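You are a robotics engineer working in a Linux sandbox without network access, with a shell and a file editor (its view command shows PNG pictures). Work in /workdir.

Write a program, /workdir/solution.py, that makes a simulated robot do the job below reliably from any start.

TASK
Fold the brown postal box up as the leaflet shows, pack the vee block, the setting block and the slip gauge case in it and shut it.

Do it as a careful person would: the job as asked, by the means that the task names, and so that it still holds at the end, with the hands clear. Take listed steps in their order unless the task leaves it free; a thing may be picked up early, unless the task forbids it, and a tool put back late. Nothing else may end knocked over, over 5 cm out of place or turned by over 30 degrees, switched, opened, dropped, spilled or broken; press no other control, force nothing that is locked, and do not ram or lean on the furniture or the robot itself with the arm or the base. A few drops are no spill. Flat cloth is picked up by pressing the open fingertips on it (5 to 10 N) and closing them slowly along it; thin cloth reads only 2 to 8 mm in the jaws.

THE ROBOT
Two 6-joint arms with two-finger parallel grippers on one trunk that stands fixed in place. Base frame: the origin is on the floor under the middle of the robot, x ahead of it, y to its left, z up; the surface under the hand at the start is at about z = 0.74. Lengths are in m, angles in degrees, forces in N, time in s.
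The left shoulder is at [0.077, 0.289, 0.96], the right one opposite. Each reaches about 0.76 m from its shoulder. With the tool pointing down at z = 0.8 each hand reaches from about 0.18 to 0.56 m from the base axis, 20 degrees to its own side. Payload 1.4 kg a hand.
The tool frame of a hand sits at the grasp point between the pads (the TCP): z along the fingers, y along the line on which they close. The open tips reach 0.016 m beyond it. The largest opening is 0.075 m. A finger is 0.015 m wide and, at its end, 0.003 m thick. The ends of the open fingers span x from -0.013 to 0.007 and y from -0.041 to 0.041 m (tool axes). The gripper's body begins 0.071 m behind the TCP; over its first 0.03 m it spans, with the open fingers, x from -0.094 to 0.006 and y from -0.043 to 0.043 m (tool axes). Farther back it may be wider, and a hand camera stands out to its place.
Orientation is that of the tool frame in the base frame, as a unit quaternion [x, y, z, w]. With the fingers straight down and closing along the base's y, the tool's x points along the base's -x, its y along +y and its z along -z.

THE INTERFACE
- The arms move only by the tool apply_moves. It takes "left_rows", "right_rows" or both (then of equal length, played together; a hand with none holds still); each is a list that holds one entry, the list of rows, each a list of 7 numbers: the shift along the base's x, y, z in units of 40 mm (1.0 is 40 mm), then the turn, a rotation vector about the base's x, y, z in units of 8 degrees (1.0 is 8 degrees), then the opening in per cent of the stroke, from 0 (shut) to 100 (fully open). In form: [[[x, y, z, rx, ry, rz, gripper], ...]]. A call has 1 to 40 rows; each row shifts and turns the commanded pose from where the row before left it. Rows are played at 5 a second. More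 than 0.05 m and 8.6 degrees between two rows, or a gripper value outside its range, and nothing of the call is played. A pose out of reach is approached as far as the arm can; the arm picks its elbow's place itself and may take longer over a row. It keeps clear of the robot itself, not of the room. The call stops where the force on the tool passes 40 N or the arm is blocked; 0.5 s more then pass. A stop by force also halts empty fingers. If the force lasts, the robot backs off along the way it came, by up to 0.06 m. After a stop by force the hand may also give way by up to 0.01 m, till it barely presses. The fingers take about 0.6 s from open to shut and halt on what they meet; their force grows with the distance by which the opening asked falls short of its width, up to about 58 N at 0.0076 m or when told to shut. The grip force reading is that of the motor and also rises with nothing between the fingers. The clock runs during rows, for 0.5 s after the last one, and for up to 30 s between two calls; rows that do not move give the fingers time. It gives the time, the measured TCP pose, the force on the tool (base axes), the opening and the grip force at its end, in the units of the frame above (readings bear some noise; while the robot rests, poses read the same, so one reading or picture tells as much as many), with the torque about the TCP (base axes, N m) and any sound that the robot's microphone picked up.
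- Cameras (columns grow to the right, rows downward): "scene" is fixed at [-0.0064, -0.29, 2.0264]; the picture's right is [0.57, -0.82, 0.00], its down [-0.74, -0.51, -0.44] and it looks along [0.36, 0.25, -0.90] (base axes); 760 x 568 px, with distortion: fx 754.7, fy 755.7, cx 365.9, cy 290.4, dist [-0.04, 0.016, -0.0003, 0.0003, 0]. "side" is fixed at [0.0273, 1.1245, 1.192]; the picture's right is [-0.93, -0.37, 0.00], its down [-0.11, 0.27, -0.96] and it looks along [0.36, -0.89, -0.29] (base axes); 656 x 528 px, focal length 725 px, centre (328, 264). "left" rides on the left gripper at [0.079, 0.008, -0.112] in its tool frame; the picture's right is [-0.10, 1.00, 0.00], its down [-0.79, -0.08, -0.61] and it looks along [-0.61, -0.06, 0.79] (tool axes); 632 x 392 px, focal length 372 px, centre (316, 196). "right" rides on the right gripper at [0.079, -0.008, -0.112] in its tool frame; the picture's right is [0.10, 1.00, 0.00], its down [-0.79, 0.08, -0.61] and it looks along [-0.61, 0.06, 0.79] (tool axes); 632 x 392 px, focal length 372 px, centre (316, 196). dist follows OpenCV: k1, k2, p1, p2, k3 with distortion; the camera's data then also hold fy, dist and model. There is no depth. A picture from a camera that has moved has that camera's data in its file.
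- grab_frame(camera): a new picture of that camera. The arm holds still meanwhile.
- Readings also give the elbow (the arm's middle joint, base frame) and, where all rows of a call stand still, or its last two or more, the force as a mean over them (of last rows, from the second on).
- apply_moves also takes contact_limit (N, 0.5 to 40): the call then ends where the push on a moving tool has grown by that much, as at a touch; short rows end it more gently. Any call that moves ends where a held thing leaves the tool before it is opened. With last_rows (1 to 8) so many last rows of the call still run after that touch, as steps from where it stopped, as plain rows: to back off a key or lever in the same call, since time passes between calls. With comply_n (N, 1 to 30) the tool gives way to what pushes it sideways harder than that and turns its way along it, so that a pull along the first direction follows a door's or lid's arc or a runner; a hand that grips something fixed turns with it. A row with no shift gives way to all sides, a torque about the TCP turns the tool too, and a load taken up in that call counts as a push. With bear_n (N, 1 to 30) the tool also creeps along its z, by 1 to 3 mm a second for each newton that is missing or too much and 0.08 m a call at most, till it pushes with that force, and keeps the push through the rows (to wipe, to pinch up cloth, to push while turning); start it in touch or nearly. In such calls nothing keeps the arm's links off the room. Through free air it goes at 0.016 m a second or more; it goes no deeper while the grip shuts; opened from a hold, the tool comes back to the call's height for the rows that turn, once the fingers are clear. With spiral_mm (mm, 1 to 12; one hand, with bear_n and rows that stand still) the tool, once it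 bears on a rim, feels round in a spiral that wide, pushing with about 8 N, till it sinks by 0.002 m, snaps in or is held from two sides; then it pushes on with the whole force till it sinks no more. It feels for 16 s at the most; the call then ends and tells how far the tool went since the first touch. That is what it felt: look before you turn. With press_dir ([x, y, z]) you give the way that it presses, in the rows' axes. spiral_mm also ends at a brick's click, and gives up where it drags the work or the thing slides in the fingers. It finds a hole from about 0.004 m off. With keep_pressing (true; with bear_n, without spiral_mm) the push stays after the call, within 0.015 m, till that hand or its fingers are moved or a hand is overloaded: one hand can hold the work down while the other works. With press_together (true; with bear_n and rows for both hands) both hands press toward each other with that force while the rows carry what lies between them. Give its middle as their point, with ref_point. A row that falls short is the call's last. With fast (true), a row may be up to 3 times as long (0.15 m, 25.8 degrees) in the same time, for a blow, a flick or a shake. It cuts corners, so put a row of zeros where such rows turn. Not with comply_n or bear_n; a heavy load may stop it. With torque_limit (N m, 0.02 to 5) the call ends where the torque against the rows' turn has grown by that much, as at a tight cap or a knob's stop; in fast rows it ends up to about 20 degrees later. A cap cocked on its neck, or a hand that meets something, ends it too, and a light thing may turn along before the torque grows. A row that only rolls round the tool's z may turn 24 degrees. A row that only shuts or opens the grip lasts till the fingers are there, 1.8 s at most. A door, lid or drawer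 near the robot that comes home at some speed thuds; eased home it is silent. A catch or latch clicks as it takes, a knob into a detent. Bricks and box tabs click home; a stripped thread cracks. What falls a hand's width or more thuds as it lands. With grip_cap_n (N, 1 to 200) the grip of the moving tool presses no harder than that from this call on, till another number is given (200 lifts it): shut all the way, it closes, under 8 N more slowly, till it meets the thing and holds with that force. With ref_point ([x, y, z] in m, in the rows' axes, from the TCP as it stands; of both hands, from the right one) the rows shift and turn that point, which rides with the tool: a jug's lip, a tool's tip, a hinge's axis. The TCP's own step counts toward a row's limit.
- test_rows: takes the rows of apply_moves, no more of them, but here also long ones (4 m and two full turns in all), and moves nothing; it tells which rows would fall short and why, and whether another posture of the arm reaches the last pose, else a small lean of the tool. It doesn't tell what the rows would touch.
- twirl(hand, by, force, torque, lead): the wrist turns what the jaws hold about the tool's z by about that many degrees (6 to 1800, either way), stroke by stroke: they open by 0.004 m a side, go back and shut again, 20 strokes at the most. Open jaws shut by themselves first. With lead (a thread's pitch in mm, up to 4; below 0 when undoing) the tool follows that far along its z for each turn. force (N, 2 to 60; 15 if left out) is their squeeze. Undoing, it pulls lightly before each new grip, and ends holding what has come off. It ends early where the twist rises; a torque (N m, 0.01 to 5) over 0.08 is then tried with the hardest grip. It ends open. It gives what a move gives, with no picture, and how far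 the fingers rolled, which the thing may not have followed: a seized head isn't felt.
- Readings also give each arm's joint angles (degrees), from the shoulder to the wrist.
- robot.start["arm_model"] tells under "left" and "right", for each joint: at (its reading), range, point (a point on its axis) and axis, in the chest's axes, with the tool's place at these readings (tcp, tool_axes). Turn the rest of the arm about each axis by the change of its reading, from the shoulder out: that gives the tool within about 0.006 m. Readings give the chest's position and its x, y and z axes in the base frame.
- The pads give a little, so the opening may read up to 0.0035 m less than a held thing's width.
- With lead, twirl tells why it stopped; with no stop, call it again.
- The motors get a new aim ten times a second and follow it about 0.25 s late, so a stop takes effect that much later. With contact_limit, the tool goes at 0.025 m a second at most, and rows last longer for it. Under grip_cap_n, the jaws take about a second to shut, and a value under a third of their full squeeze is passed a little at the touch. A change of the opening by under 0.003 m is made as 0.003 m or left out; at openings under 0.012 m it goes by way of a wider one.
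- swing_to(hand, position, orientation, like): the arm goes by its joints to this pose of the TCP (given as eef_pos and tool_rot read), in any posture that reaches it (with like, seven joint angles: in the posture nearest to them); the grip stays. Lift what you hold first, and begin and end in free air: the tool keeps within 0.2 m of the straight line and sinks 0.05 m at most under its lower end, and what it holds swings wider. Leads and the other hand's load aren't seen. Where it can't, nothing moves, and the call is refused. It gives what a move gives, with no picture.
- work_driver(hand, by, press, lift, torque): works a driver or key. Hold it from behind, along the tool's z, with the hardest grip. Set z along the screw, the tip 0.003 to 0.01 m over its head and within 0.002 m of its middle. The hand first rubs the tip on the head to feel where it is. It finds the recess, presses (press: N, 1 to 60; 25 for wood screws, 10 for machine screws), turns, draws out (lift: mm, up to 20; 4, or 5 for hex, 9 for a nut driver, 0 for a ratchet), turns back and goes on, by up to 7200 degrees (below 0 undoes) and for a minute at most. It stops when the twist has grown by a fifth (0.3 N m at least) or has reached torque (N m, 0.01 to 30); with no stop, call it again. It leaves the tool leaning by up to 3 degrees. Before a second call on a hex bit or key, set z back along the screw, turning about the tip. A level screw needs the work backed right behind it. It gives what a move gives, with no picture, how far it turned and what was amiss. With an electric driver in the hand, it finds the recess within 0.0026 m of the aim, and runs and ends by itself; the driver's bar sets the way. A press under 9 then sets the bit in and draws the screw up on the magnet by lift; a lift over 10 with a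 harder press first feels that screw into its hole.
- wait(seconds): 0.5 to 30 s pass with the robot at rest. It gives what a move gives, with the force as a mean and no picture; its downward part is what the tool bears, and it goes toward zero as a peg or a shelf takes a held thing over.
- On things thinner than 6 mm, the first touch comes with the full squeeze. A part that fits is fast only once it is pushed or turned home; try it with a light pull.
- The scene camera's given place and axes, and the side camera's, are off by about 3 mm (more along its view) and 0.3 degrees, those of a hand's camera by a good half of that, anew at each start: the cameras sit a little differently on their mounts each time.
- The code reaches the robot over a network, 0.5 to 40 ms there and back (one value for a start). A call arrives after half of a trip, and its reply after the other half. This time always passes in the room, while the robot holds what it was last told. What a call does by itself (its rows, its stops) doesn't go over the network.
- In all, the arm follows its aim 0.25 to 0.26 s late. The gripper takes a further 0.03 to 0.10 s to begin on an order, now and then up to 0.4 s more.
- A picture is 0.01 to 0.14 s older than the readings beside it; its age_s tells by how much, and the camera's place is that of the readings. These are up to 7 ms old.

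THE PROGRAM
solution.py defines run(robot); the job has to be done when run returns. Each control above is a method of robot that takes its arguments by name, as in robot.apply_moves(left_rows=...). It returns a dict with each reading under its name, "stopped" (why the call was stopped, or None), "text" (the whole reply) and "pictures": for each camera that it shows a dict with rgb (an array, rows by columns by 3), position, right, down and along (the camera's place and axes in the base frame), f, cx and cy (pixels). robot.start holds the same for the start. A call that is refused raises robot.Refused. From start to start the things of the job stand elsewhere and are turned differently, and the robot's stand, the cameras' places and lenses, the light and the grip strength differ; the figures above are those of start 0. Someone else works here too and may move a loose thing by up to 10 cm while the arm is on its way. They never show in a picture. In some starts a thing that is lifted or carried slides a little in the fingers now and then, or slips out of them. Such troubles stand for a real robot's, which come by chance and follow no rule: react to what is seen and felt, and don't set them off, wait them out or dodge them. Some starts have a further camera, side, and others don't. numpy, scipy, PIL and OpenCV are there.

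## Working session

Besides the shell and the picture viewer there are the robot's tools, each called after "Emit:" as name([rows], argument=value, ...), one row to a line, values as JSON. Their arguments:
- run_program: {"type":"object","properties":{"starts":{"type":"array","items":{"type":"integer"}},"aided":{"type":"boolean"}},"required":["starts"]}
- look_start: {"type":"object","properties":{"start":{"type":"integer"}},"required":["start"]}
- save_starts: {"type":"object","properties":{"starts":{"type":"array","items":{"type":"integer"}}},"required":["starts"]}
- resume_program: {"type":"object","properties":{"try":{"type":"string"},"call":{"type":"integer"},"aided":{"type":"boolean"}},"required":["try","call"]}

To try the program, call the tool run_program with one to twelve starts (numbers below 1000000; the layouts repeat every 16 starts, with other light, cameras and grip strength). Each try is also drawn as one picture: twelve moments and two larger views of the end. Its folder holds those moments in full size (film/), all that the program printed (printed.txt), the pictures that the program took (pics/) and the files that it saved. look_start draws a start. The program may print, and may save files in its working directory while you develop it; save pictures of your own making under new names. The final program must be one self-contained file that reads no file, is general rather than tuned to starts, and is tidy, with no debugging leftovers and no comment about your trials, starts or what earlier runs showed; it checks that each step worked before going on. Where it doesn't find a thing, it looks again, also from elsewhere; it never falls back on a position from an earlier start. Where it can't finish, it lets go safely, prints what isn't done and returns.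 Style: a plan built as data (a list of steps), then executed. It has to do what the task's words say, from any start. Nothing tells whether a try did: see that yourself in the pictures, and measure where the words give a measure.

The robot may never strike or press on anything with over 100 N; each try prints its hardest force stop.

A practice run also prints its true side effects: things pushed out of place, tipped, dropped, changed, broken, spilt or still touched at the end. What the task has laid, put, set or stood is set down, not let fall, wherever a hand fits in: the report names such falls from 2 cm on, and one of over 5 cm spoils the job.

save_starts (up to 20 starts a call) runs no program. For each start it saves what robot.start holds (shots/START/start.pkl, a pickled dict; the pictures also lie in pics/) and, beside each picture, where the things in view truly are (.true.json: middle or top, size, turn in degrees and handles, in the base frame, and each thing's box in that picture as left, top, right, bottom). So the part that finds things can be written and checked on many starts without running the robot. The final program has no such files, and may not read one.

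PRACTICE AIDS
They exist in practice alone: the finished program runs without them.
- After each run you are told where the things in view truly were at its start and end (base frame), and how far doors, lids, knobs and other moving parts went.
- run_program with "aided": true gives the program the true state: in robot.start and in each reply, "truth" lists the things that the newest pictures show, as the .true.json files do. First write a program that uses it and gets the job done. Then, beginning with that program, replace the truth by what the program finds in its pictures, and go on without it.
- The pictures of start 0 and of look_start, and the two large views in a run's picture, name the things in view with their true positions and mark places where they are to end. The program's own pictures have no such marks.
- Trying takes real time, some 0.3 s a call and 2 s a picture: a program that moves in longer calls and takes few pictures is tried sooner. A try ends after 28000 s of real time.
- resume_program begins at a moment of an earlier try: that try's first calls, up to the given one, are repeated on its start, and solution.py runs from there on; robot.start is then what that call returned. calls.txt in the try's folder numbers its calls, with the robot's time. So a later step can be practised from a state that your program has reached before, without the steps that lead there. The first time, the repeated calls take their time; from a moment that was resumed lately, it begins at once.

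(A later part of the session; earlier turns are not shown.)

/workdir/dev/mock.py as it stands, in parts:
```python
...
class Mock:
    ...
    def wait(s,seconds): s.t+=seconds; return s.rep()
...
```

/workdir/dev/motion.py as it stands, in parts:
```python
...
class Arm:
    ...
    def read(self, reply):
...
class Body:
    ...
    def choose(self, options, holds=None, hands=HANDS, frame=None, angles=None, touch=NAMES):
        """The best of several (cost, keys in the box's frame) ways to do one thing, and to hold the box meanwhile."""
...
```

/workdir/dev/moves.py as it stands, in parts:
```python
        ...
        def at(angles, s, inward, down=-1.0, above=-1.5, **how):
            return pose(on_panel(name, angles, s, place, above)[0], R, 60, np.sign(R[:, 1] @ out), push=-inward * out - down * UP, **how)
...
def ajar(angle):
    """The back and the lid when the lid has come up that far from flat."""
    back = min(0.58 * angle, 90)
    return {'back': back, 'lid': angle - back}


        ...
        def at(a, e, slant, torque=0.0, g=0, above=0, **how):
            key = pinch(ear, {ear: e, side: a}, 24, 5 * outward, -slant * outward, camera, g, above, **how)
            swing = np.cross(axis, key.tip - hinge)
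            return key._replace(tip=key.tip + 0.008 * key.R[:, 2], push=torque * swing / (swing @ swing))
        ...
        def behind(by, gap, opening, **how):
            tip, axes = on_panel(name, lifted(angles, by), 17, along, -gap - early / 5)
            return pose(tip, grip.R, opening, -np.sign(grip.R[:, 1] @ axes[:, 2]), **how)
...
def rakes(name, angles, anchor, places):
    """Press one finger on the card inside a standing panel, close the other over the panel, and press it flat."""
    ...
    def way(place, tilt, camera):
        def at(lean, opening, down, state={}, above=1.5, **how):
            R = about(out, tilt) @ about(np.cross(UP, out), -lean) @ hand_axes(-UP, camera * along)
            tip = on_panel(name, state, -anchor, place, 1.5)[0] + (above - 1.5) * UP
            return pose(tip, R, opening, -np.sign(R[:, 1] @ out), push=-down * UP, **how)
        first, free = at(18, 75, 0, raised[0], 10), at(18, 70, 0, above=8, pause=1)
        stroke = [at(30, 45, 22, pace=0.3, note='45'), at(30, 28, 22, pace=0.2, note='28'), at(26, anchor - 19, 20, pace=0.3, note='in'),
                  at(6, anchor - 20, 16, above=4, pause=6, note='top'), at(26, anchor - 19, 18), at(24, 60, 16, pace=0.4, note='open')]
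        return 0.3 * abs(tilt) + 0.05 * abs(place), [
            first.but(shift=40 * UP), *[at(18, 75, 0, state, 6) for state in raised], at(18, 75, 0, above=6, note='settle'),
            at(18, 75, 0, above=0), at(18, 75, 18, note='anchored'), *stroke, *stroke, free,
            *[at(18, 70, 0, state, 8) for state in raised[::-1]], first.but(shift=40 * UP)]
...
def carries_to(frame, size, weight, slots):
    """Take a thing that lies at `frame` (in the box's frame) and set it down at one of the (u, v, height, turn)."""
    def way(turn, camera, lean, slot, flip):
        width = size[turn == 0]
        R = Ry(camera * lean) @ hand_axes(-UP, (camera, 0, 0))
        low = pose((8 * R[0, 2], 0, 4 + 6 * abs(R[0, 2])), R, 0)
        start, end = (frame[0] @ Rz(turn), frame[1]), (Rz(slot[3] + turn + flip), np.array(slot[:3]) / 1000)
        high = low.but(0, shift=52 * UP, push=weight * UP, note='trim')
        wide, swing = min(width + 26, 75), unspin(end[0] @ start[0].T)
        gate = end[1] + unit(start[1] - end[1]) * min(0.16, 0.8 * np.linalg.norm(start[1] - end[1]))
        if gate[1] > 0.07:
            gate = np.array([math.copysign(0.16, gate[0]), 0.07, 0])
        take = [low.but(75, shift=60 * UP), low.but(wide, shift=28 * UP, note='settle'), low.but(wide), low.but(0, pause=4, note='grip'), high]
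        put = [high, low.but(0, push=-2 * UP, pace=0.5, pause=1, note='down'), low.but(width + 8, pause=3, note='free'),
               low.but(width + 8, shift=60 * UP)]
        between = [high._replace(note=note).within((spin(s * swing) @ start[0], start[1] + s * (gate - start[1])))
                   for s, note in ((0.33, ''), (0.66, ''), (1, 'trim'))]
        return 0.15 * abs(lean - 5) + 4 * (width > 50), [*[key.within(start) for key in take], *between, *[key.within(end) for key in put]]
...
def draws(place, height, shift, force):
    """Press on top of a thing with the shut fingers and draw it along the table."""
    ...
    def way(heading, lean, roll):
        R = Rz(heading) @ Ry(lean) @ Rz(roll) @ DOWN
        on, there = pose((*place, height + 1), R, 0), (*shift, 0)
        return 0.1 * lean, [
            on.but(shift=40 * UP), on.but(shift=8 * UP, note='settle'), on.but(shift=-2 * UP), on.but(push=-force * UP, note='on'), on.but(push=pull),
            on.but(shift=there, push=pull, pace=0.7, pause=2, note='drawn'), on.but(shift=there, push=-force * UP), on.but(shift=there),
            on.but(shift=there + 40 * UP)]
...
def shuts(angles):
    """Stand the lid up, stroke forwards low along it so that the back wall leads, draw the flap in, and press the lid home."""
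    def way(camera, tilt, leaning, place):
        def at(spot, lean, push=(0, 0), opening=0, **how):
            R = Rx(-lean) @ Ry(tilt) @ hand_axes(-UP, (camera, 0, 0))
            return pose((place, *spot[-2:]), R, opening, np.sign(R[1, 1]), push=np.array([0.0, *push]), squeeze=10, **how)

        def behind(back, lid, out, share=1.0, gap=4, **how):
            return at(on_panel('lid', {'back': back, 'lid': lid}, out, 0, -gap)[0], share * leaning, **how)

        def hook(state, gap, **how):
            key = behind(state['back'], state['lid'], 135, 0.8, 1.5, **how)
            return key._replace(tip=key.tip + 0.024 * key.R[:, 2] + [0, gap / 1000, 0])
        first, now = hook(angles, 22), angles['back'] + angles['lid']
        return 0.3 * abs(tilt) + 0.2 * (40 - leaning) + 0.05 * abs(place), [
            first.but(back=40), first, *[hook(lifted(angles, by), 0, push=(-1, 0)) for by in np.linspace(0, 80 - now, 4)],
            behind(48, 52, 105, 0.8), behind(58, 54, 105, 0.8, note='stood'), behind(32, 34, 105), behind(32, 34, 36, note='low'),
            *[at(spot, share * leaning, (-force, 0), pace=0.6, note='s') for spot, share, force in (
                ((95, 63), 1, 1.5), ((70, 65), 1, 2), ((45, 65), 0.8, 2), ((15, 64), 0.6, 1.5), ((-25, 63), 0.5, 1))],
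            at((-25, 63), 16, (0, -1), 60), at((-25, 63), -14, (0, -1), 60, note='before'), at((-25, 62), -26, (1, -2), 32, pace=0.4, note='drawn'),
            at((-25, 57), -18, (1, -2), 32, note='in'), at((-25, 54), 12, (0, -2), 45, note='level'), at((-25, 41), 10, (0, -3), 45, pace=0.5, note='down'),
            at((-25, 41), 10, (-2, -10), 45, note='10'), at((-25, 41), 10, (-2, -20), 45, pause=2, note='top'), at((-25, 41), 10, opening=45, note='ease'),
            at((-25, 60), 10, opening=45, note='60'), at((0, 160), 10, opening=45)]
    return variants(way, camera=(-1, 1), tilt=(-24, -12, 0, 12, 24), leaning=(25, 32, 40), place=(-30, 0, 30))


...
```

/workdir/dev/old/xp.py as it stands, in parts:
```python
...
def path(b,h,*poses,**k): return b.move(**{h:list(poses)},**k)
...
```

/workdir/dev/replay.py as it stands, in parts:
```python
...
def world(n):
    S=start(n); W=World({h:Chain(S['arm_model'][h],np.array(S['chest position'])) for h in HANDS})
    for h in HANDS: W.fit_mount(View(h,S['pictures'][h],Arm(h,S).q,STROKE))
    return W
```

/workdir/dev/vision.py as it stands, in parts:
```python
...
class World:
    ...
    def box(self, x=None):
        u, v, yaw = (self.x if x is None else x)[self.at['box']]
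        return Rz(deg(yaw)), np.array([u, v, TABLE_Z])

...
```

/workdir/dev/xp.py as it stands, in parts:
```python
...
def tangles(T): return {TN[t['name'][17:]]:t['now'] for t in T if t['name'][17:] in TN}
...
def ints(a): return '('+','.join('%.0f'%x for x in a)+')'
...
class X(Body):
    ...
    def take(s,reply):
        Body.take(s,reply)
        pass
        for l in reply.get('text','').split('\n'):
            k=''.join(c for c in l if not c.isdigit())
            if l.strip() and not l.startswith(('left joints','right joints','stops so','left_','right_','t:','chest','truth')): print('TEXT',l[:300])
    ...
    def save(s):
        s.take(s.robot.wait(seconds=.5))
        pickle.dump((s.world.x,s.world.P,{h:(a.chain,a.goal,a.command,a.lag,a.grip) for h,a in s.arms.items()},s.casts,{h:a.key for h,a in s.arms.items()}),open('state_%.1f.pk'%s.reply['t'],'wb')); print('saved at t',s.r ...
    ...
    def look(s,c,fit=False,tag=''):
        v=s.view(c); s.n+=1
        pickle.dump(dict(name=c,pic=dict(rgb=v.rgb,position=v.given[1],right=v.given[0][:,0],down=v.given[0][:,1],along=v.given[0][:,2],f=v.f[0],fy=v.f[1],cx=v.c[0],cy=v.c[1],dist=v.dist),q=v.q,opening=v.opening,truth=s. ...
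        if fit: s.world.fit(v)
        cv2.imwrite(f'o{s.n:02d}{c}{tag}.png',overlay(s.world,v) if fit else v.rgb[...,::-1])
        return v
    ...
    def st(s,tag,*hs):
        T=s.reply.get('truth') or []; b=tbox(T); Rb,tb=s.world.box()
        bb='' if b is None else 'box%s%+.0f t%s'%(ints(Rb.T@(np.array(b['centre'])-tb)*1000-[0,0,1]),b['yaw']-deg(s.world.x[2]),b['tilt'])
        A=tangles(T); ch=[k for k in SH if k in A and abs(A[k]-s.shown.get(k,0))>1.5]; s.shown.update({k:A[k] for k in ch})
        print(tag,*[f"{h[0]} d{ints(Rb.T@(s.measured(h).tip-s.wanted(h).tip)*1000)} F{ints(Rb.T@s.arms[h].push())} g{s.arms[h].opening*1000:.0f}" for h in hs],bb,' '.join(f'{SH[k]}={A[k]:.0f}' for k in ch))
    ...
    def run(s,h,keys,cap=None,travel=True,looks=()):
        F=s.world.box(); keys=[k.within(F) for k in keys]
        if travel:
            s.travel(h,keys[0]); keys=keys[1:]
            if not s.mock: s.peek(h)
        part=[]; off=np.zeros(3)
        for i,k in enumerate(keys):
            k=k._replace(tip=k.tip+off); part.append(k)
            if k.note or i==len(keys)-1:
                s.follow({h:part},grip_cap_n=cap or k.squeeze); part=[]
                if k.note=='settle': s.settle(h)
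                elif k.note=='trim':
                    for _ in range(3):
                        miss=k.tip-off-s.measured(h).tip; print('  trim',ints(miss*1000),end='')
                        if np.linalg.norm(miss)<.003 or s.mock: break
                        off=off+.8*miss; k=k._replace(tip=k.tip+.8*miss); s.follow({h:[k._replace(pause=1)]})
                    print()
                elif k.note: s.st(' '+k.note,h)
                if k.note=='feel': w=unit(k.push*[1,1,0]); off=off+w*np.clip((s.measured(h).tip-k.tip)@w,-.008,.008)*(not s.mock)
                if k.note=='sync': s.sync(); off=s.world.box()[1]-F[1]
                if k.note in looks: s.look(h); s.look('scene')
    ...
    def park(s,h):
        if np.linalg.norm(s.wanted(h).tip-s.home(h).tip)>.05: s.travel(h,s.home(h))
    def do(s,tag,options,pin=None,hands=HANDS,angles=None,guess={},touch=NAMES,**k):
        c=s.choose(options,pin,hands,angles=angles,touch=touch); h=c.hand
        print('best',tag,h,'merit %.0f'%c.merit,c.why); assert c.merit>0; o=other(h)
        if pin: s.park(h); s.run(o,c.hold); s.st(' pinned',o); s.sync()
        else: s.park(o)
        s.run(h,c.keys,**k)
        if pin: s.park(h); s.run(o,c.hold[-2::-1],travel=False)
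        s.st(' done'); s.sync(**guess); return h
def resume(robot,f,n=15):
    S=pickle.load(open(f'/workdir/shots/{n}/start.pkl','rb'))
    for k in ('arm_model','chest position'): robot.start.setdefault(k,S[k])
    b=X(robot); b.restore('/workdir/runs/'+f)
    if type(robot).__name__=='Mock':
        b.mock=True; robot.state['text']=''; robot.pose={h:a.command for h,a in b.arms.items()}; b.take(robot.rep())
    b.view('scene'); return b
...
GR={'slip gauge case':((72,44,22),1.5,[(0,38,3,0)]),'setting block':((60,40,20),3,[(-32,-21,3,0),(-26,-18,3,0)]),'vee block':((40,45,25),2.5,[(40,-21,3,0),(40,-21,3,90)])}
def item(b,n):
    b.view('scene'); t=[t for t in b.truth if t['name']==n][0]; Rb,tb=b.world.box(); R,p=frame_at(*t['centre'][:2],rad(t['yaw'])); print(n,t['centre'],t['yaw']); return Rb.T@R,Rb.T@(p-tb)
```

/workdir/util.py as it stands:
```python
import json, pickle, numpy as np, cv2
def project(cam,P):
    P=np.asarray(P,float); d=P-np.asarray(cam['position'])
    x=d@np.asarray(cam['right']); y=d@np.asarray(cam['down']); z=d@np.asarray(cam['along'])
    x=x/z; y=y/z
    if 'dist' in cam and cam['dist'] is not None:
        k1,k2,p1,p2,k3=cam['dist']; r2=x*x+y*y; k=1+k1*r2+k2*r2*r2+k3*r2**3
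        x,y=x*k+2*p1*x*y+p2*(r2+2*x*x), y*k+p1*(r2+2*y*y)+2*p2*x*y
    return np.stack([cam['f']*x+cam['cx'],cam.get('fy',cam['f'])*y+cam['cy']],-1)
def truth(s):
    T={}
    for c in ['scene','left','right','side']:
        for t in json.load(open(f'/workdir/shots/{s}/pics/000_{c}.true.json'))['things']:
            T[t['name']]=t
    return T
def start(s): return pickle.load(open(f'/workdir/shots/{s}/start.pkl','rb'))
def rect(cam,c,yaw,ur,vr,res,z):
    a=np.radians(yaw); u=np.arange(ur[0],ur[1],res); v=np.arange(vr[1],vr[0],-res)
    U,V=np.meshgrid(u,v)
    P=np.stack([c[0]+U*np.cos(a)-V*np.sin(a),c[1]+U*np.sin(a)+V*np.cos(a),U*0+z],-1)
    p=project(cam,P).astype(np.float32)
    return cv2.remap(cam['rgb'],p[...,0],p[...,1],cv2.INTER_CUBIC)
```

Emit:
resume_program(try="060_start15", call=523, aided=true)

```text
start 15: the program ran to its end; ended at 1046 s after 23 calls; force stops 0; side effects: none; picture: runs/062_start15/film.png
truly, at the start (base frame, m): brown postal box middle [0.428, 0.008, 0.741], turned -45.0 degrees; vee block middle [0.608, -0.138, 0.752], turned -61.0 degrees; brown postal box inside top [0.429, 0.009, 0.743], turned -45.0 degrees; setting block middle [0.703, -0.279, 0.75], turned 60.0 degrees; slip gauge case middle [0.664, -0.053, 0.751], turned 60.0 degrees; brown postal box left side middle [0.357, 0.08, 0.741], turned to 0.0 degrees (shut 90.0, open 0.0); brown postal box left front ear middle [0.292, 0.015, 0.741], turned to 0.0 degrees (shut 90.0, open 0.0); brown postal box inner wall middle [0.332, -0.087, 0.741], turned to -0.0 degrees (shut 90.0, open 0.0); brown postal box right front ear middle [0.434, -0.128, 0.741], turned to 0.0 degrees (shut 90.0, open 0.0); brown postal box left back ear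 middle [0.422, 0.143, 0.741], turned to 0.0 degrees (shut 90.0, open 0.0); brown postal box wall top middle [0.348, -0.071, 0.741], turned to -0.0 degrees (shut 90.0, open 0.0); brown postal box front wall middle [0.364, -0.056, 0.741], turned to -0.0 degrees (shut 90.0, open 0.0); brown postal box back wall middle [0.493, 0.072, 0.741], turned to -0.0 degrees (shut 90.0, open 0.0); brown postal box right side middle [0.499, -0.063, 0.741], turned to 0.0 degrees (shut 90.0, open 0.0); brown postal box left lid wing middle [0.491, 0.199, 0.741], turned to 0.0 degrees (shut 90.0, open 0.0); brown postal box lid middle [0.554, 0.132, 0.741], turned to -0.0 degrees (shut 90.0, open 0.0)
truly, at the end (base frame, m): brown postal box middle [0.401, 0.019, 0.741], turned -8.0 degrees; vee block middle [0.436, -0.014, 0.755], turned -98.0 degrees; brown postal box inside top [0.401, 0.021, 0.743], turned -8.0 degrees; setting block middle [0.368, -0.001, 0.753], turned -8.0 degrees; slip gauge case middle [0.405, 0.051, 0.754], turned -8.0 degrees; brown postal box lid flap middle [0.409, 0.083, 0.9], turned to 92.3 degrees (shut 90.0, open 0.0); brown postal box lid middle [0.412, 0.106, 0.837], turned to 46.4 degrees (shut 90.0, open 0.0); brown postal box left lid wing middle [0.337, 0.102, 0.838], turned to 100.1 degrees (shut 90.0, open 0.0); brown postal box right lid wing middle [0.485, 0.081, 0.838], turned to 96.1 degrees (shut 90.0, open 0.0); brown postal box wall top middle [0.391, -0.048, 0.779], turned to 93.8 degrees (shut 90.0, open 0.0); brown postal box left side middle [0.32, 0.03, 0.761], turned to 91.2 degrees (shut 90.0, open 0.0); brown postal box left back ear middle [0.351, 0.096, 0.76], turned to 88.2 degrees (shut 90.0, open 0.0); brown postal box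 back wall middle [0.412, 0.102, 0.756], turned to 51.0 degrees (shut 90.0, open 0.0); brown postal box inner wall middle [0.392, -0.045, 0.76], turned to 85.1 degrees (shut 90.0, open 0.0); brown postal box front wall middle [0.391, -0.052, 0.761], turned to 89.2 degrees (shut 90.0, open 0.0); brown postal box right back ear middle [0.469, 0.08, 0.76], turned to 87.3 degrees (shut 90.0, open 0.0)
truly, parts that move: brown postal box left side turns from 90 (shut) to 0 (open) degrees: 0 at the start, 0 to 91.2 on the way, 91.2 at the end; brown postal box left front ear turns from 90 (shut) to 0 (open) degrees: 0 at the start, 0 to 0 on the way, 0 at the end; brown postal box inner wall turns from 90 (shut) to 0 (open) degrees: -0 at the start, -0 to 89.7 on the way, 85.1 at the end; brown postal box right front ear turns from 90 (shut) to 0 (open) degrees: 0 at the start, 0 to 0 on the way, 0 at the end; brown postal box left back ear turns from 90 (shut) to 0 (open) degrees: 0 at the start, 0 to 90.1 on the way, 88.2 at the end; brown postal box wall top turns from 90 (shut) to 0 (open) degrees: -0 at the start, -0 to 94.3 on the way, 93.8 at the end; brown postal box front wall turns from 90 (shut) to 0 (open) degrees: -0 at the start, -0 to 89.2 on the way, 89.2 at the end; brown postal box back wall turns from 90 (shut) to 0 (open) degrees: -0 at the start, -0 to 90.7 on the way, 51 at the end
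start box(0,0,0)+0 t0 s-=91 be-=88 be+=86 fr=89 tp=89 in=90 bk=12 lid=21 fl=94 w-=100 w+=96
best shut left merit 109 chest
 stood l d(-1,4,-0) F(1,-1,-1) g0 box(0,-0,0)-0 t0 s+=91 be+=87 bk=51 lid=60
 low l d(-5,-0,-2) F(1,-0,-0) g0 box(8,-36,0)+2 t0 bk=18 lid=38
 s l d(-2,-1,4) F(1,-3,-3) g0 box(8,-36,0)+2 t0 bk=23 lid=46
 s l d(-4,-2,1) F(1,-2,-1) g0 box(8,-36,0)+2 t0 bk=42 lid=48
 s l d(-1,-4,5) F(0,-2,-2) g0 box(8,-36,0)+2 t0 bk=60 lid=56
 s l d(0,-2,5) F(1,-2,-2) g0 box(8,-36,0)+2 t0 be+=89 bk=81
 s l d(1,2,2) F(0,-1,-1) g0 box(8,-36,0)+2 t0 be-=90 bk=91 lid=69
 before l d(1,-2,22) F(3,1,-9) g60 box(8,-36,0)+2 t0 lid=77
 drawn l d(4,-16,20) F(2,4,-9) g34 box(8,-36,0)+2 t0 bk=85 lid=83 fl=86
 in l d(5,-3,18) F(1,2,-8) g31 box(8,-36,0)+2 t0 
 level l d(3,9,2) F(-0,-1,-3) g45 box(8,-36,0)+2 t0 
 down l d(3,6,15) F(2,-2,-11) g45 box(8,-36,0)+2 t0 bk=91 lid=77 fl=92
 10 l d(1,6,14) F(2,-3,-18) g45 box(8,-36,0)+2 t0 
 top l d(-4,10,7) F(1,-3,-25) g45 box(8,-37,0)+2 t0 tp=94 in=85
 ease l d(4,6,15) F(2,-2,-8) g45 box(8,-37,0)+2 t0 
 60 l d(4,7,1) F(-1,-0,-0) g45 box(8,-37,0)+2 t0 
 done box(8,-37,0)+2 t0 be-=88 bk=56 lid=50
saved at t 1045.8
```

```bash
cd /workdir
python3 - <<'E'
s=open('dev/moves.py').read()
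a=s.index("            behind(48, 52, 105, 0.8)"); b=s.index("            at((-25, 63), 16, (0, -1), 60)")
s=s[:a]+'''            behind(42, 48, 105), behind(42, 50, 56, note='low'), *[behind(*stage, pace=0.6, note='s') for stage in (
                (58, 48, 58), (75, 50, 64), (90, 54, 74, 0.8), (90, 68, 88, 0.6), (90, 78, 98, 0.5))],
'''+s[b:]
s=s.replace("leaning=(25, 32, 40)","leaning=(30, 40)")
open('dev/moves.py','w').write(s)
E
python3 dev/mock.py 15 | grep -E "best|Error|Trouble|line"
```

```text
best shut left merit 109 chest
```

Emit:
resume_program(try="060_start15", call=523, aided=true)

```text
start 15: the program ran to its end; ended at 1043 s after 22 calls; force stops 0; side effects: none; picture: runs/063_start15/film.png
truly, at the start (base frame, m): brown postal box middle [0.428, 0.008, 0.741], turned -45.0 degrees; vee block middle [0.608, -0.138, 0.752], turned -61.0 degrees; brown postal box inside top [0.429, 0.009, 0.743], turned -45.0 degrees; setting block middle [0.703, -0.279, 0.75], turned 60.0 degrees; slip gauge case middle [0.664, -0.053, 0.751], turned 60.0 degrees; brown postal box left side middle [0.357, 0.08, 0.741], turned to 0.0 degrees (shut 90.0, open 0.0); brown postal box left front ear middle [0.292, 0.015, 0.741], turned to 0.0 degrees (shut 90.0, open 0.0); brown postal box inner wall middle [0.332, -0.087, 0.741], turned to -0.0 degrees (shut 90.0, open 0.0); brown postal box right front ear middle [0.434, -0.128, 0.741], turned to 0.0 degrees (shut 90.0, open 0.0); brown postal box left back ear middle [0.422, 0.143, 0.741], turned to 0.0 degrees (shut 90.0, open 0.0); brown postal box wall top middle [0.348, -0.071, 0.741], turned to -0.0 degrees (shut 90.0, open 0.0); brown postal box front wall middle [0.364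, -0.056, 0.741], turned to -0.0 degrees (shut 90.0, open 0.0); brown postal box back wall middle [0.493, 0.072, 0.741], turned to -0.0 degrees (shut 90.0, open 0.0); brown postal box right side middle [0.499, -0.063, 0.741], turned to 0.0 degrees (shut 90.0, open 0.0); brown postal box left lid wing middle [0.491, 0.199, 0.741], turned to 0.0 degrees (shut 90.0, open 0.0); brown postal box lid middle [0.554, 0.132, 0.741], turned to -0.0 degrees (shut 90.0, open 0.0)
truly, at the end (base frame, m): brown postal box middle [0.399, 0.056, 0.741], turned -10.0 degrees; vee block middle [0.432, 0.021, 0.755], turned -100.0 degrees; brown postal box inside top [0.399, 0.058, 0.743], turned -10.0 degrees; setting block middle [0.366, 0.037, 0.753], turned -10.0 degrees; slip gauge case middle [0.404, 0.088, 0.754], turned -10.0 degrees; brown postal box lid flap middle [0.407, 0.101, 0.894], turned to 94.6 degrees (shut 90.0, open 0.0); brown postal box lid middle [0.412, 0.132, 0.835], turned to 54.1 degrees (shut 90.0, open 0.0); brown postal box left lid wing middle [0.336, 0.131, 0.834], turned to 99.9 degrees (shut 90.0, open 0.0); brown postal box right lid wing middle [0.484, 0.105, 0.834], turned to 95.9 degrees (shut 90.0, open 0.0); brown postal box wall top middle [0.387, -0.012, 0.779], turned to 89.2 degrees (shut 90.0, open 0.0); brown postal box inner wall middle [0.388, -0.008, 0.761], turned to 89.7 degrees (shut 90.0, open 0.0); brown postal box front wall middle [0.386, -0.015, 0.761], turned to 89.2 degrees (shut 90.0, open 0.0); brown postal box left side middle [0.319, 0.07, 0.761], turned to 91.2 degrees (shut 90.0, open 0.0); brown postal box right side middle [0.479, 0.042, 0.761], turned to 91.1 degrees (shut 90.0, open 0.0); brown postal box left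 back ear middle [0.352, 0.134, 0.76], turned to 88.2 degrees (shut 90.0, open 0.0); brown postal box back wall middle [0.413, 0.138, 0.756], turned to 51.5 degrees (shut 90.0, open 0.0)
truly, parts that move: brown postal box left side turns from 90 (shut) to 0 (open) degrees: 0 at the start, 0 to 91.2 on the way, 91.2 at the end; brown postal box left front ear turns from 90 (shut) to 0 (open) degrees: 0 at the start, 0 to 0 on the way, 0 at the end; brown postal box inner wall turns from 90 (shut) to 0 (open) degrees: -0 at the start, -0 to 89.7 on the way, 89.7 at the end; brown postal box right front ear turns from 90 (shut) to 0 (open) degrees: 0 at the start, 0 to 0 on the way, 0 at the end; brown postal box left back ear turns from 90 (shut) to 0 (open) degrees: 0 at the start, 0 to 90.1 on the way, 88.2 at the end; brown postal box wall top turns from 90 (shut) to 0 (open) degrees: -0 at the start, -0 to 89.3 on the way, 89.2 at the end; brown postal box front wall turns from 90 (shut) to 0 (open) degrees: -0 at the start, -0 to 89.2 on the way, 89.2 at the end; brown postal box back wall turns from 90 (shut) to 0 (open) degrees: -0 at the start, -0 to 90.7 on the way, 51.5 at the end
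start box(0,0,0)+0 t0 s-=91 be-=88 be+=86 fr=89 tp=89 in=90 bk=12 lid=21 fl=94 w-=100 w+=96
best shut left merit 109 chest
 low l d(-3,3,-2) F(1,-1,-1) g0 box(0,-1,0)-0 t0 s+=91 bk=39 lid=50
 s l d(1,5,-0) F(1,-2,-1) g0 box(0,-1,0)-0 t0 be+=87 bk=50 lid=54
 s l d(-1,6,-1) F(1,-2,-1) g0 box(0,-1,0)-0 t0 bk=66 lid=59
 s l d(-1,3,2) F(1,-1,-2) g0 box(0,-1,0)-0 t0 be-=89 be+=89 bk=84
 s l d(-0,4,0) F(0,-1,-1) g0 box(0,-1,0)-0 t0 bk=91 lid=66
 s l d(-0,5,1) F(0,-1,-1) g0 box(0,-1,0)-0 t0 lid=76
 before l d(1,4,0) F(-1,-0,-1) g60 box(0,-1,0)-0 t0 
 drawn l d(-1,2,-4) F(-0,1,-0) g34 box(0,-1,0)-0 t0 bk=87 lid=84 fl=123
 in l d(0,5,6) F(-0,1,-4) g32 box(0,-1,0)-0 t0 lid=82
 level l d(-6,8,-6) F(0,-1,-1) g46 box(0,-1,0)-0 t0 bk=88 lid=88 fl=95
 down l d(-8,6,-3) F(0,-0,-3) g46 box(0,-1,0)-0 t0 lid=94
 10 l d(-10,4,-4) F(-0,-2,-10) g46 box(0,-1,0)-0 t0 bk=91 lid=92 fl=98
 top l d(-14,8,-7) F(-1,-2,-20) g46 box(0,-1,0)-0 t0 
 ease l d(-2,6,-0) F(0,-1,-1) g46 box(0,-1,0)-0 t0 fl=95
 60 l d(2,4,2) F(-0,-1,-1) g46 box(0,-1,0)-0 t0 bk=86 lid=83
 done box(0,-1,0)-0 t0 bk=52 lid=54
saved at t 1043.0
```

```bash
cd /workdir
python3 - <<'E'
s=open('dev/moves.py').read()
s=s.replace("(90, 68, 88, 0.6), (90, 78, 98, 0.5))]","(90, 66, 88, 0.6), (90, 75, 98, 0.5))]")
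s=s.replace("at((-25, 63), 16, (0, -1), 60), at((-25, 63), -14, (0, -1), 60, note='before'), at((-25, 62), -26, (1, -2), 32, pace=0.4, note='drawn'),\n            at((-25, 57), -18, (1, -2), 32, note='in'),",
"at((-24, 69), 22, (0, -1), 72), at((-24, 69), -16, (0, -1), 72, note='before'), at((-24, 66), -20, (0, -1), 47, pace=0.3, note='47'),\n            at((-25, 62), -23, (1, -4), 35, pace=0.3, pause=1, note='drawn'), at((-25, 57), -16, (1, -3), 34, note='in'),")
s=s.replace("*stroke, *stroke, free,","*stroke, free,").replace(", note='45')",")").replace(", note='28')",")").replace("20, pace=0.3, note='in')","20, pace=0.3)").replace(", note='anchored')",")")
s=s.replace(", note='on')",")").replace("pause=3, note='free')","pause=3)").replace("pause=1, note='down'), low","pause=1), low")
open('dev/moves.py','w').write(s)
s=open('dev/xp.py').read()
s=s.replace("; print('  trim',ints(miss*1000),end='')","").replace("                    print()\n","")
open('dev/xp.py','w').write(s)
E
cat > solution.py <<'E'
import sys; sys.path[:0]=['/workdir/dev','/workdir']
from xp import *
def run(robot):
    b=resume(robot,'055_start15/state_720.9.pk'); A=b.world.angles; b.st('start')
    for n in ('wing-','wing+'):
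        b.do('rake',rakes(n,A(),38,(0,)),guess={n:90},angles=ajar(0))
    for n in ('vee block','slip gauge case','setting block'):
        for i in range(1 if b.mock else 4):
            b.park('right'); F=item(b,n); Rb,tb=b.world.box()
            if np.linalg.norm(F[1])<.08: break
            o=carries_to(F,*GR[n])
            if b.choose(o,touch=()).merit>103: b.do('pack',o,touch=())
            else: b.do('draw',draws(F[1][:2]*1000,GR[n][0][2],(Rb.T@(np.array([.52,-.2,.74])-tb)-F[1])[:2]*1000,10))
    b.save()
    b.do('shut',shuts(A()),looks=('top',),angles=ajar(0)); b.save()
    for i in range(2): b.take(robot.wait(seconds=30)); b.look('scene'); print({k:v for k,v in tangles(b.truth).items() if k in ('lid','back','flap')})
E
python3 dev/mock.py 15 | grep -E "best|Error|Trouble|line"
```

```text
best rake left merit 113 joints
best rake left merit 116 box
best pack right merit 113 joints
best draw right merit 112 joints
best draw right merit 112 joints
best shut left merit 109 joints
```

Emit:
resume_program(try="055_start15", call=348, aided=true)

```text
start 15: the program ran to its end; ended at 1011 s after 124 calls; force stops 0; side effects: none; picture: runs/064_start15/film.png
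truly, at the start (base frame, m): brown postal box middle [0.428, 0.008, 0.741], turned -45.0 degrees; vee block middle [0.608, -0.138, 0.752], turned -61.0 degrees; brown postal box inside top [0.429, 0.009, 0.743], turned -45.0 degrees; setting block middle [0.703, -0.279, 0.75], turned 60.0 degrees; slip gauge case middle [0.664, -0.053, 0.751], turned 60.0 degrees; brown postal box left side middle [0.357, 0.08, 0.741], turned to 0.0 degrees (shut 90.0, open 0.0); brown postal box left front ear middle [0.292, 0.015, 0.741], turned to 0.0 degrees (shut 90.0, open 0.0); brown postal box inner wall middle [0.332, -0.087, 0.741], turned to -0.0 degrees (shut 90.0, open 0.0); brown postal box right front ear middle [0.434, -0.128, 0.741], turned to 0.0 degrees (shut 90.0, open 0.0); brown postal box left back ear middle [0.422, 0.143, 0.741], turned to 0.0 degrees (shut 90.0, open 0.0); brown postal box wall top middle [0.348, -0.071, 0.741], turned to -0.0 degrees (shut 90.0, open 0.0); brown postal box front wall middle [0.364, -0.056, 0.741], turned to -0.0 degrees (shut 90.0, open 0.0); brown postal box back wall middle [0.493, 0.072, 0.741], turned to -0.0 degrees (shut 90.0, open 0.0); brown postal box right side middle [0.499, -0.063, 0.741], turned to 0.0 degrees (shut 90.0, open 0.0); brown postal box left lid wing middle [0.491, 0.199, 0.741], turned to 0.0 degrees (shut 90.0, open 0.0); brown postal box lid middle [0.554, 0.132, 0.741], turned to -0.0 degrees (shut 90.0, open 0.0)
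truly, at the end (base frame, m): brown postal box middle [0.403, 0.053, 0.741], turned -10.0 degrees; vee block middle [0.437, 0.019, 0.755], turned -100.0 degrees; brown postal box inside top [0.403, 0.055, 0.743], turned -10.0 degrees; setting block middle [0.365, 0.034, 0.753], turned -10.0 degrees; slip gauge case middle [0.405, 0.088, 0.754], turned -10.0 degrees; brown postal box lid middle [0.404, 0.06, 0.776], turned to 95.9 degrees (shut 90.0, open 0.0); brown postal box wall top middle [0.392, -0.014, 0.779], turned to 89.3 degrees (shut 90.0, open 0.0); brown postal box left lid wing middle [0.329, 0.071, 0.762], turned to 93.9 degrees (shut 90.0, open 0.0); brown postal box left side middle [0.323, 0.067, 0.761], turned to 91.2 degrees (shut 90.0, open 0.0); brown postal box inner wall middle [0.392, -0.01, 0.761], turned to 89.7 degrees (shut 90.0, open 0.0); brown postal box lid flap middle [0.393, -0.006, 0.758], turned to 83.4 degrees (shut 90.0, open 0.0); brown postal box front wall middle [0.391, -0.018, 0.761], turned to 89.2 degrees (shut 90.0, open 0.0); brown postal box back wall middle [0.415, 0.125, 0.761], turned to 86.9 degrees (shut 90.0, open 0.0); brown postal box right lid wing middle [0.479, 0.046, 0.762], turned to 92.6 degrees (shut 90.0, open 0.0); brown postal box right side middle [0.483, 0.04, 0.761], turned to 91.1 degrees (shut 90.0, open 0.0)
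truly, parts that move: brown postal box left side turns from 90 (shut) to 0 (open) degrees: 0 at the start, 0 to 91.3 on the way, 91.2 at the end; brown postal box left front ear turns from 90 (shut) to 0 (open) degrees: 0 at the start, 0 to 0 on the way, 0 at the end; brown postal box inner wall turns from 90 (shut) to 0 (open) degrees: -0 at the start, -0 to 89.7 on the way, 89.7 at the end; brown postal box right front ear turns from 90 (shut) to 0 (open) degrees: 0 at the start, 0 to 0 on the way, 0 at the end; brown postal box left back ear turns from 90 (shut) to 0 (open) degrees: 0 at the start, 0 to 90 on the way, 89.3 at the end; brown postal box wall top turns from 90 (shut) to 0 (open) degrees: -0 at the start, -0 to 89.4 on the way, 89.3 at the end; brown postal box front wall turns from 90 (shut) to 0 (open) degrees: -0 at the start, -0 to 89.2 on the way, 89.2 at the end; brown postal box back wall turns from 90 (shut) to 0 (open) degrees: -0 at the start, -0 to 90.7 on the way, 86.9 at the end
1 w-=76 w+=62
best rake left merit 113 joints
 top l d(-2,1,-3) F(-1,1,-14) g19 box(-0,11,46)-0 t28 w-=172
 open l d(1,2,-1) F(-1,0,-15) g59 box(-0,11,46)-0 t28 w-=95
 done box(-1,1,0)-1 t0 
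best rake left merit 116 box
 top l d(1,3,-5) F(-2,0,-14) g18 box(0,11,46)-1 t28 w+=172
 open l d(-2,2,-3) F(-1,0,-16) g59 box(0,11,46)-1 t28 w+=93
 done box(-4,5,0)-6 t0 
vee block [0.608, -0.138, 0.752] -61.0
best pack right merit 113 joints
 grip r d(-0,-0,-4) F(-1,-0,1) g0 box(0,0,0)+0 t0 fr=89
 done box(3,-0,0)+0 t0 
vee block [0.571, -0.231, 0.752] -61.0
best pack right merit 114 box
 grip r d(-1,-1,-4) F(-1,0,1) g40 box(0,0,0)+0 t0 
 done box(0,0,0)+0 t0 
vee block [0.437, 0.019, 0.755] -100.0
slip gauge case [0.664, -0.053, 0.751] 60.0
best draw right merit 112 joints
 drawn r d(-7,-7,-4) F(-2,-2,-12) g0 box(0,0,0)+0 t0 
 done box(0,0,0)+0 t0 
slip gauge case [0.517, -0.201, 0.751] 59.0
best pack right merit 114 joints
 grip r d(-3,-1,-4) F(-1,-0,2) g44 box(-0,-0,0)-0 t0 
 done box(-0,-0,0)-0 t0 
slip gauge case [0.405, 0.088, 0.754] -10.0
setting block [0.703, -0.279, 0.75] 60.0
best draw right merit 112 joints
 drawn r d(-10,1,-3) F(-3,0,-12) g0 box(0,0,0)+0 t0 
 done box(0,0,0)+0 t0 
setting block [0.529, -0.208, 0.75] 56.0
best pack right merit 116 joints
 grip r d(-2,1,-3) F(-1,-0,1) g40 box(0,-0,0)-0 t0 
 done box(0,-0,0)-0 t0 
setting block [0.365, 0.034, 0.753] -10.0
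saved at t 914.8
best shut left merit 111 joints
 low l d(-2,4,-1) F(1,-1,-1) g0 box(0,-1,0)-0 t0 bk=39 lid=50
 s l d(1,5,-0) F(0,-2,-1) g0 box(0,-1,0)-0 t0 bk=50 lid=54
 s l d(0,6,-1) F(0,-2,-1) g0 box(0,-1,0)-0 t0 be+=88 bk=64 lid=59
 s l d(0,3,3) F(0,-1,-2) g0 box(0,-1,0)-0 t0 bk=83
 s l d(-0,4,1) F(0,-1,-1) g0 box(0,-1,0)-0 t0 be-=90 be+=90 bk=91 lid=62
 s l d(-1,5,1) F(0,-1,-1) g0 box(0,-1,0)-0 t0 lid=72
 before l d(0,-0,-2) F(-0,1,-0) g72 box(0,-1,0)-0 t0 lid=75
 47 l d(-1,3,2) F(-0,-0,-2) g52 box(0,-1,0)-0 t0 bk=87 fl=84
 drawn l d(-2,1,-8) F(-0,1,-1) g36 box(0,-1,0)-0 t0 lid=87 fl=105
 in l d(-1,2,-2) F(-0,1,-2) g33 box(0,-1,0)-0 t0 fl=108
 level l d(-3,8,-3) F(0,-1,-2) g46 box(0,-1,0)-0 t0 fl=89
 down l d(-4,6,-4) F(-0,-0,-2) g46 box(0,-1,0)-0 t0 lid=96 fl=83
 10 l d(-6,5,-5) F(-1,-2,-9) g46 box(0,-1,0)-0 t0 
 top l d(-7,8,-6) F(-1,-1,-18) g46 box(0,-1,0)-0 t0 
 ease l d(-1,3,1) F(0,-0,-1) g46 box(0,-1,0)-0 t0 
 60 l d(2,1,3) F(-0,0,-1) g46 box(0,-1,0)-0 t0 
 done box(0,-1,0)-0 t0 
saved at t 950.3
{'lid': 95.9, 'flap': 83.4, 'back': 86.9}
{'lid': 95.9, 'flap': 83.4, 'back': 86.9}
```

```bash
cd /workdir; ls; ls dev; wc -l dev/*.py
```

```text
__pycache__
dev
geo.py
pics
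runs
shots
solution.py
start0
util.py
v
__pycache__
cal15.pk
core.py
feas.py
ident.py
maps.py
mock.py
model.py
mont.py
motion.py
moves.py
old
replay.py
shape.py
vision.py
xp.py
  136 dev/core.py
   14 dev/feas.py
   41 dev/ident.py
   14 dev/maps.py
   40 dev/mock.py
  113 dev/model.py
   18 dev/mont.py
  334 dev/motion.py
  351 dev/moves.py
   10 dev/replay.py
   49 dev/shape.py
  272 dev/vision.py
  122 dev/xp.py
 1514 total
```

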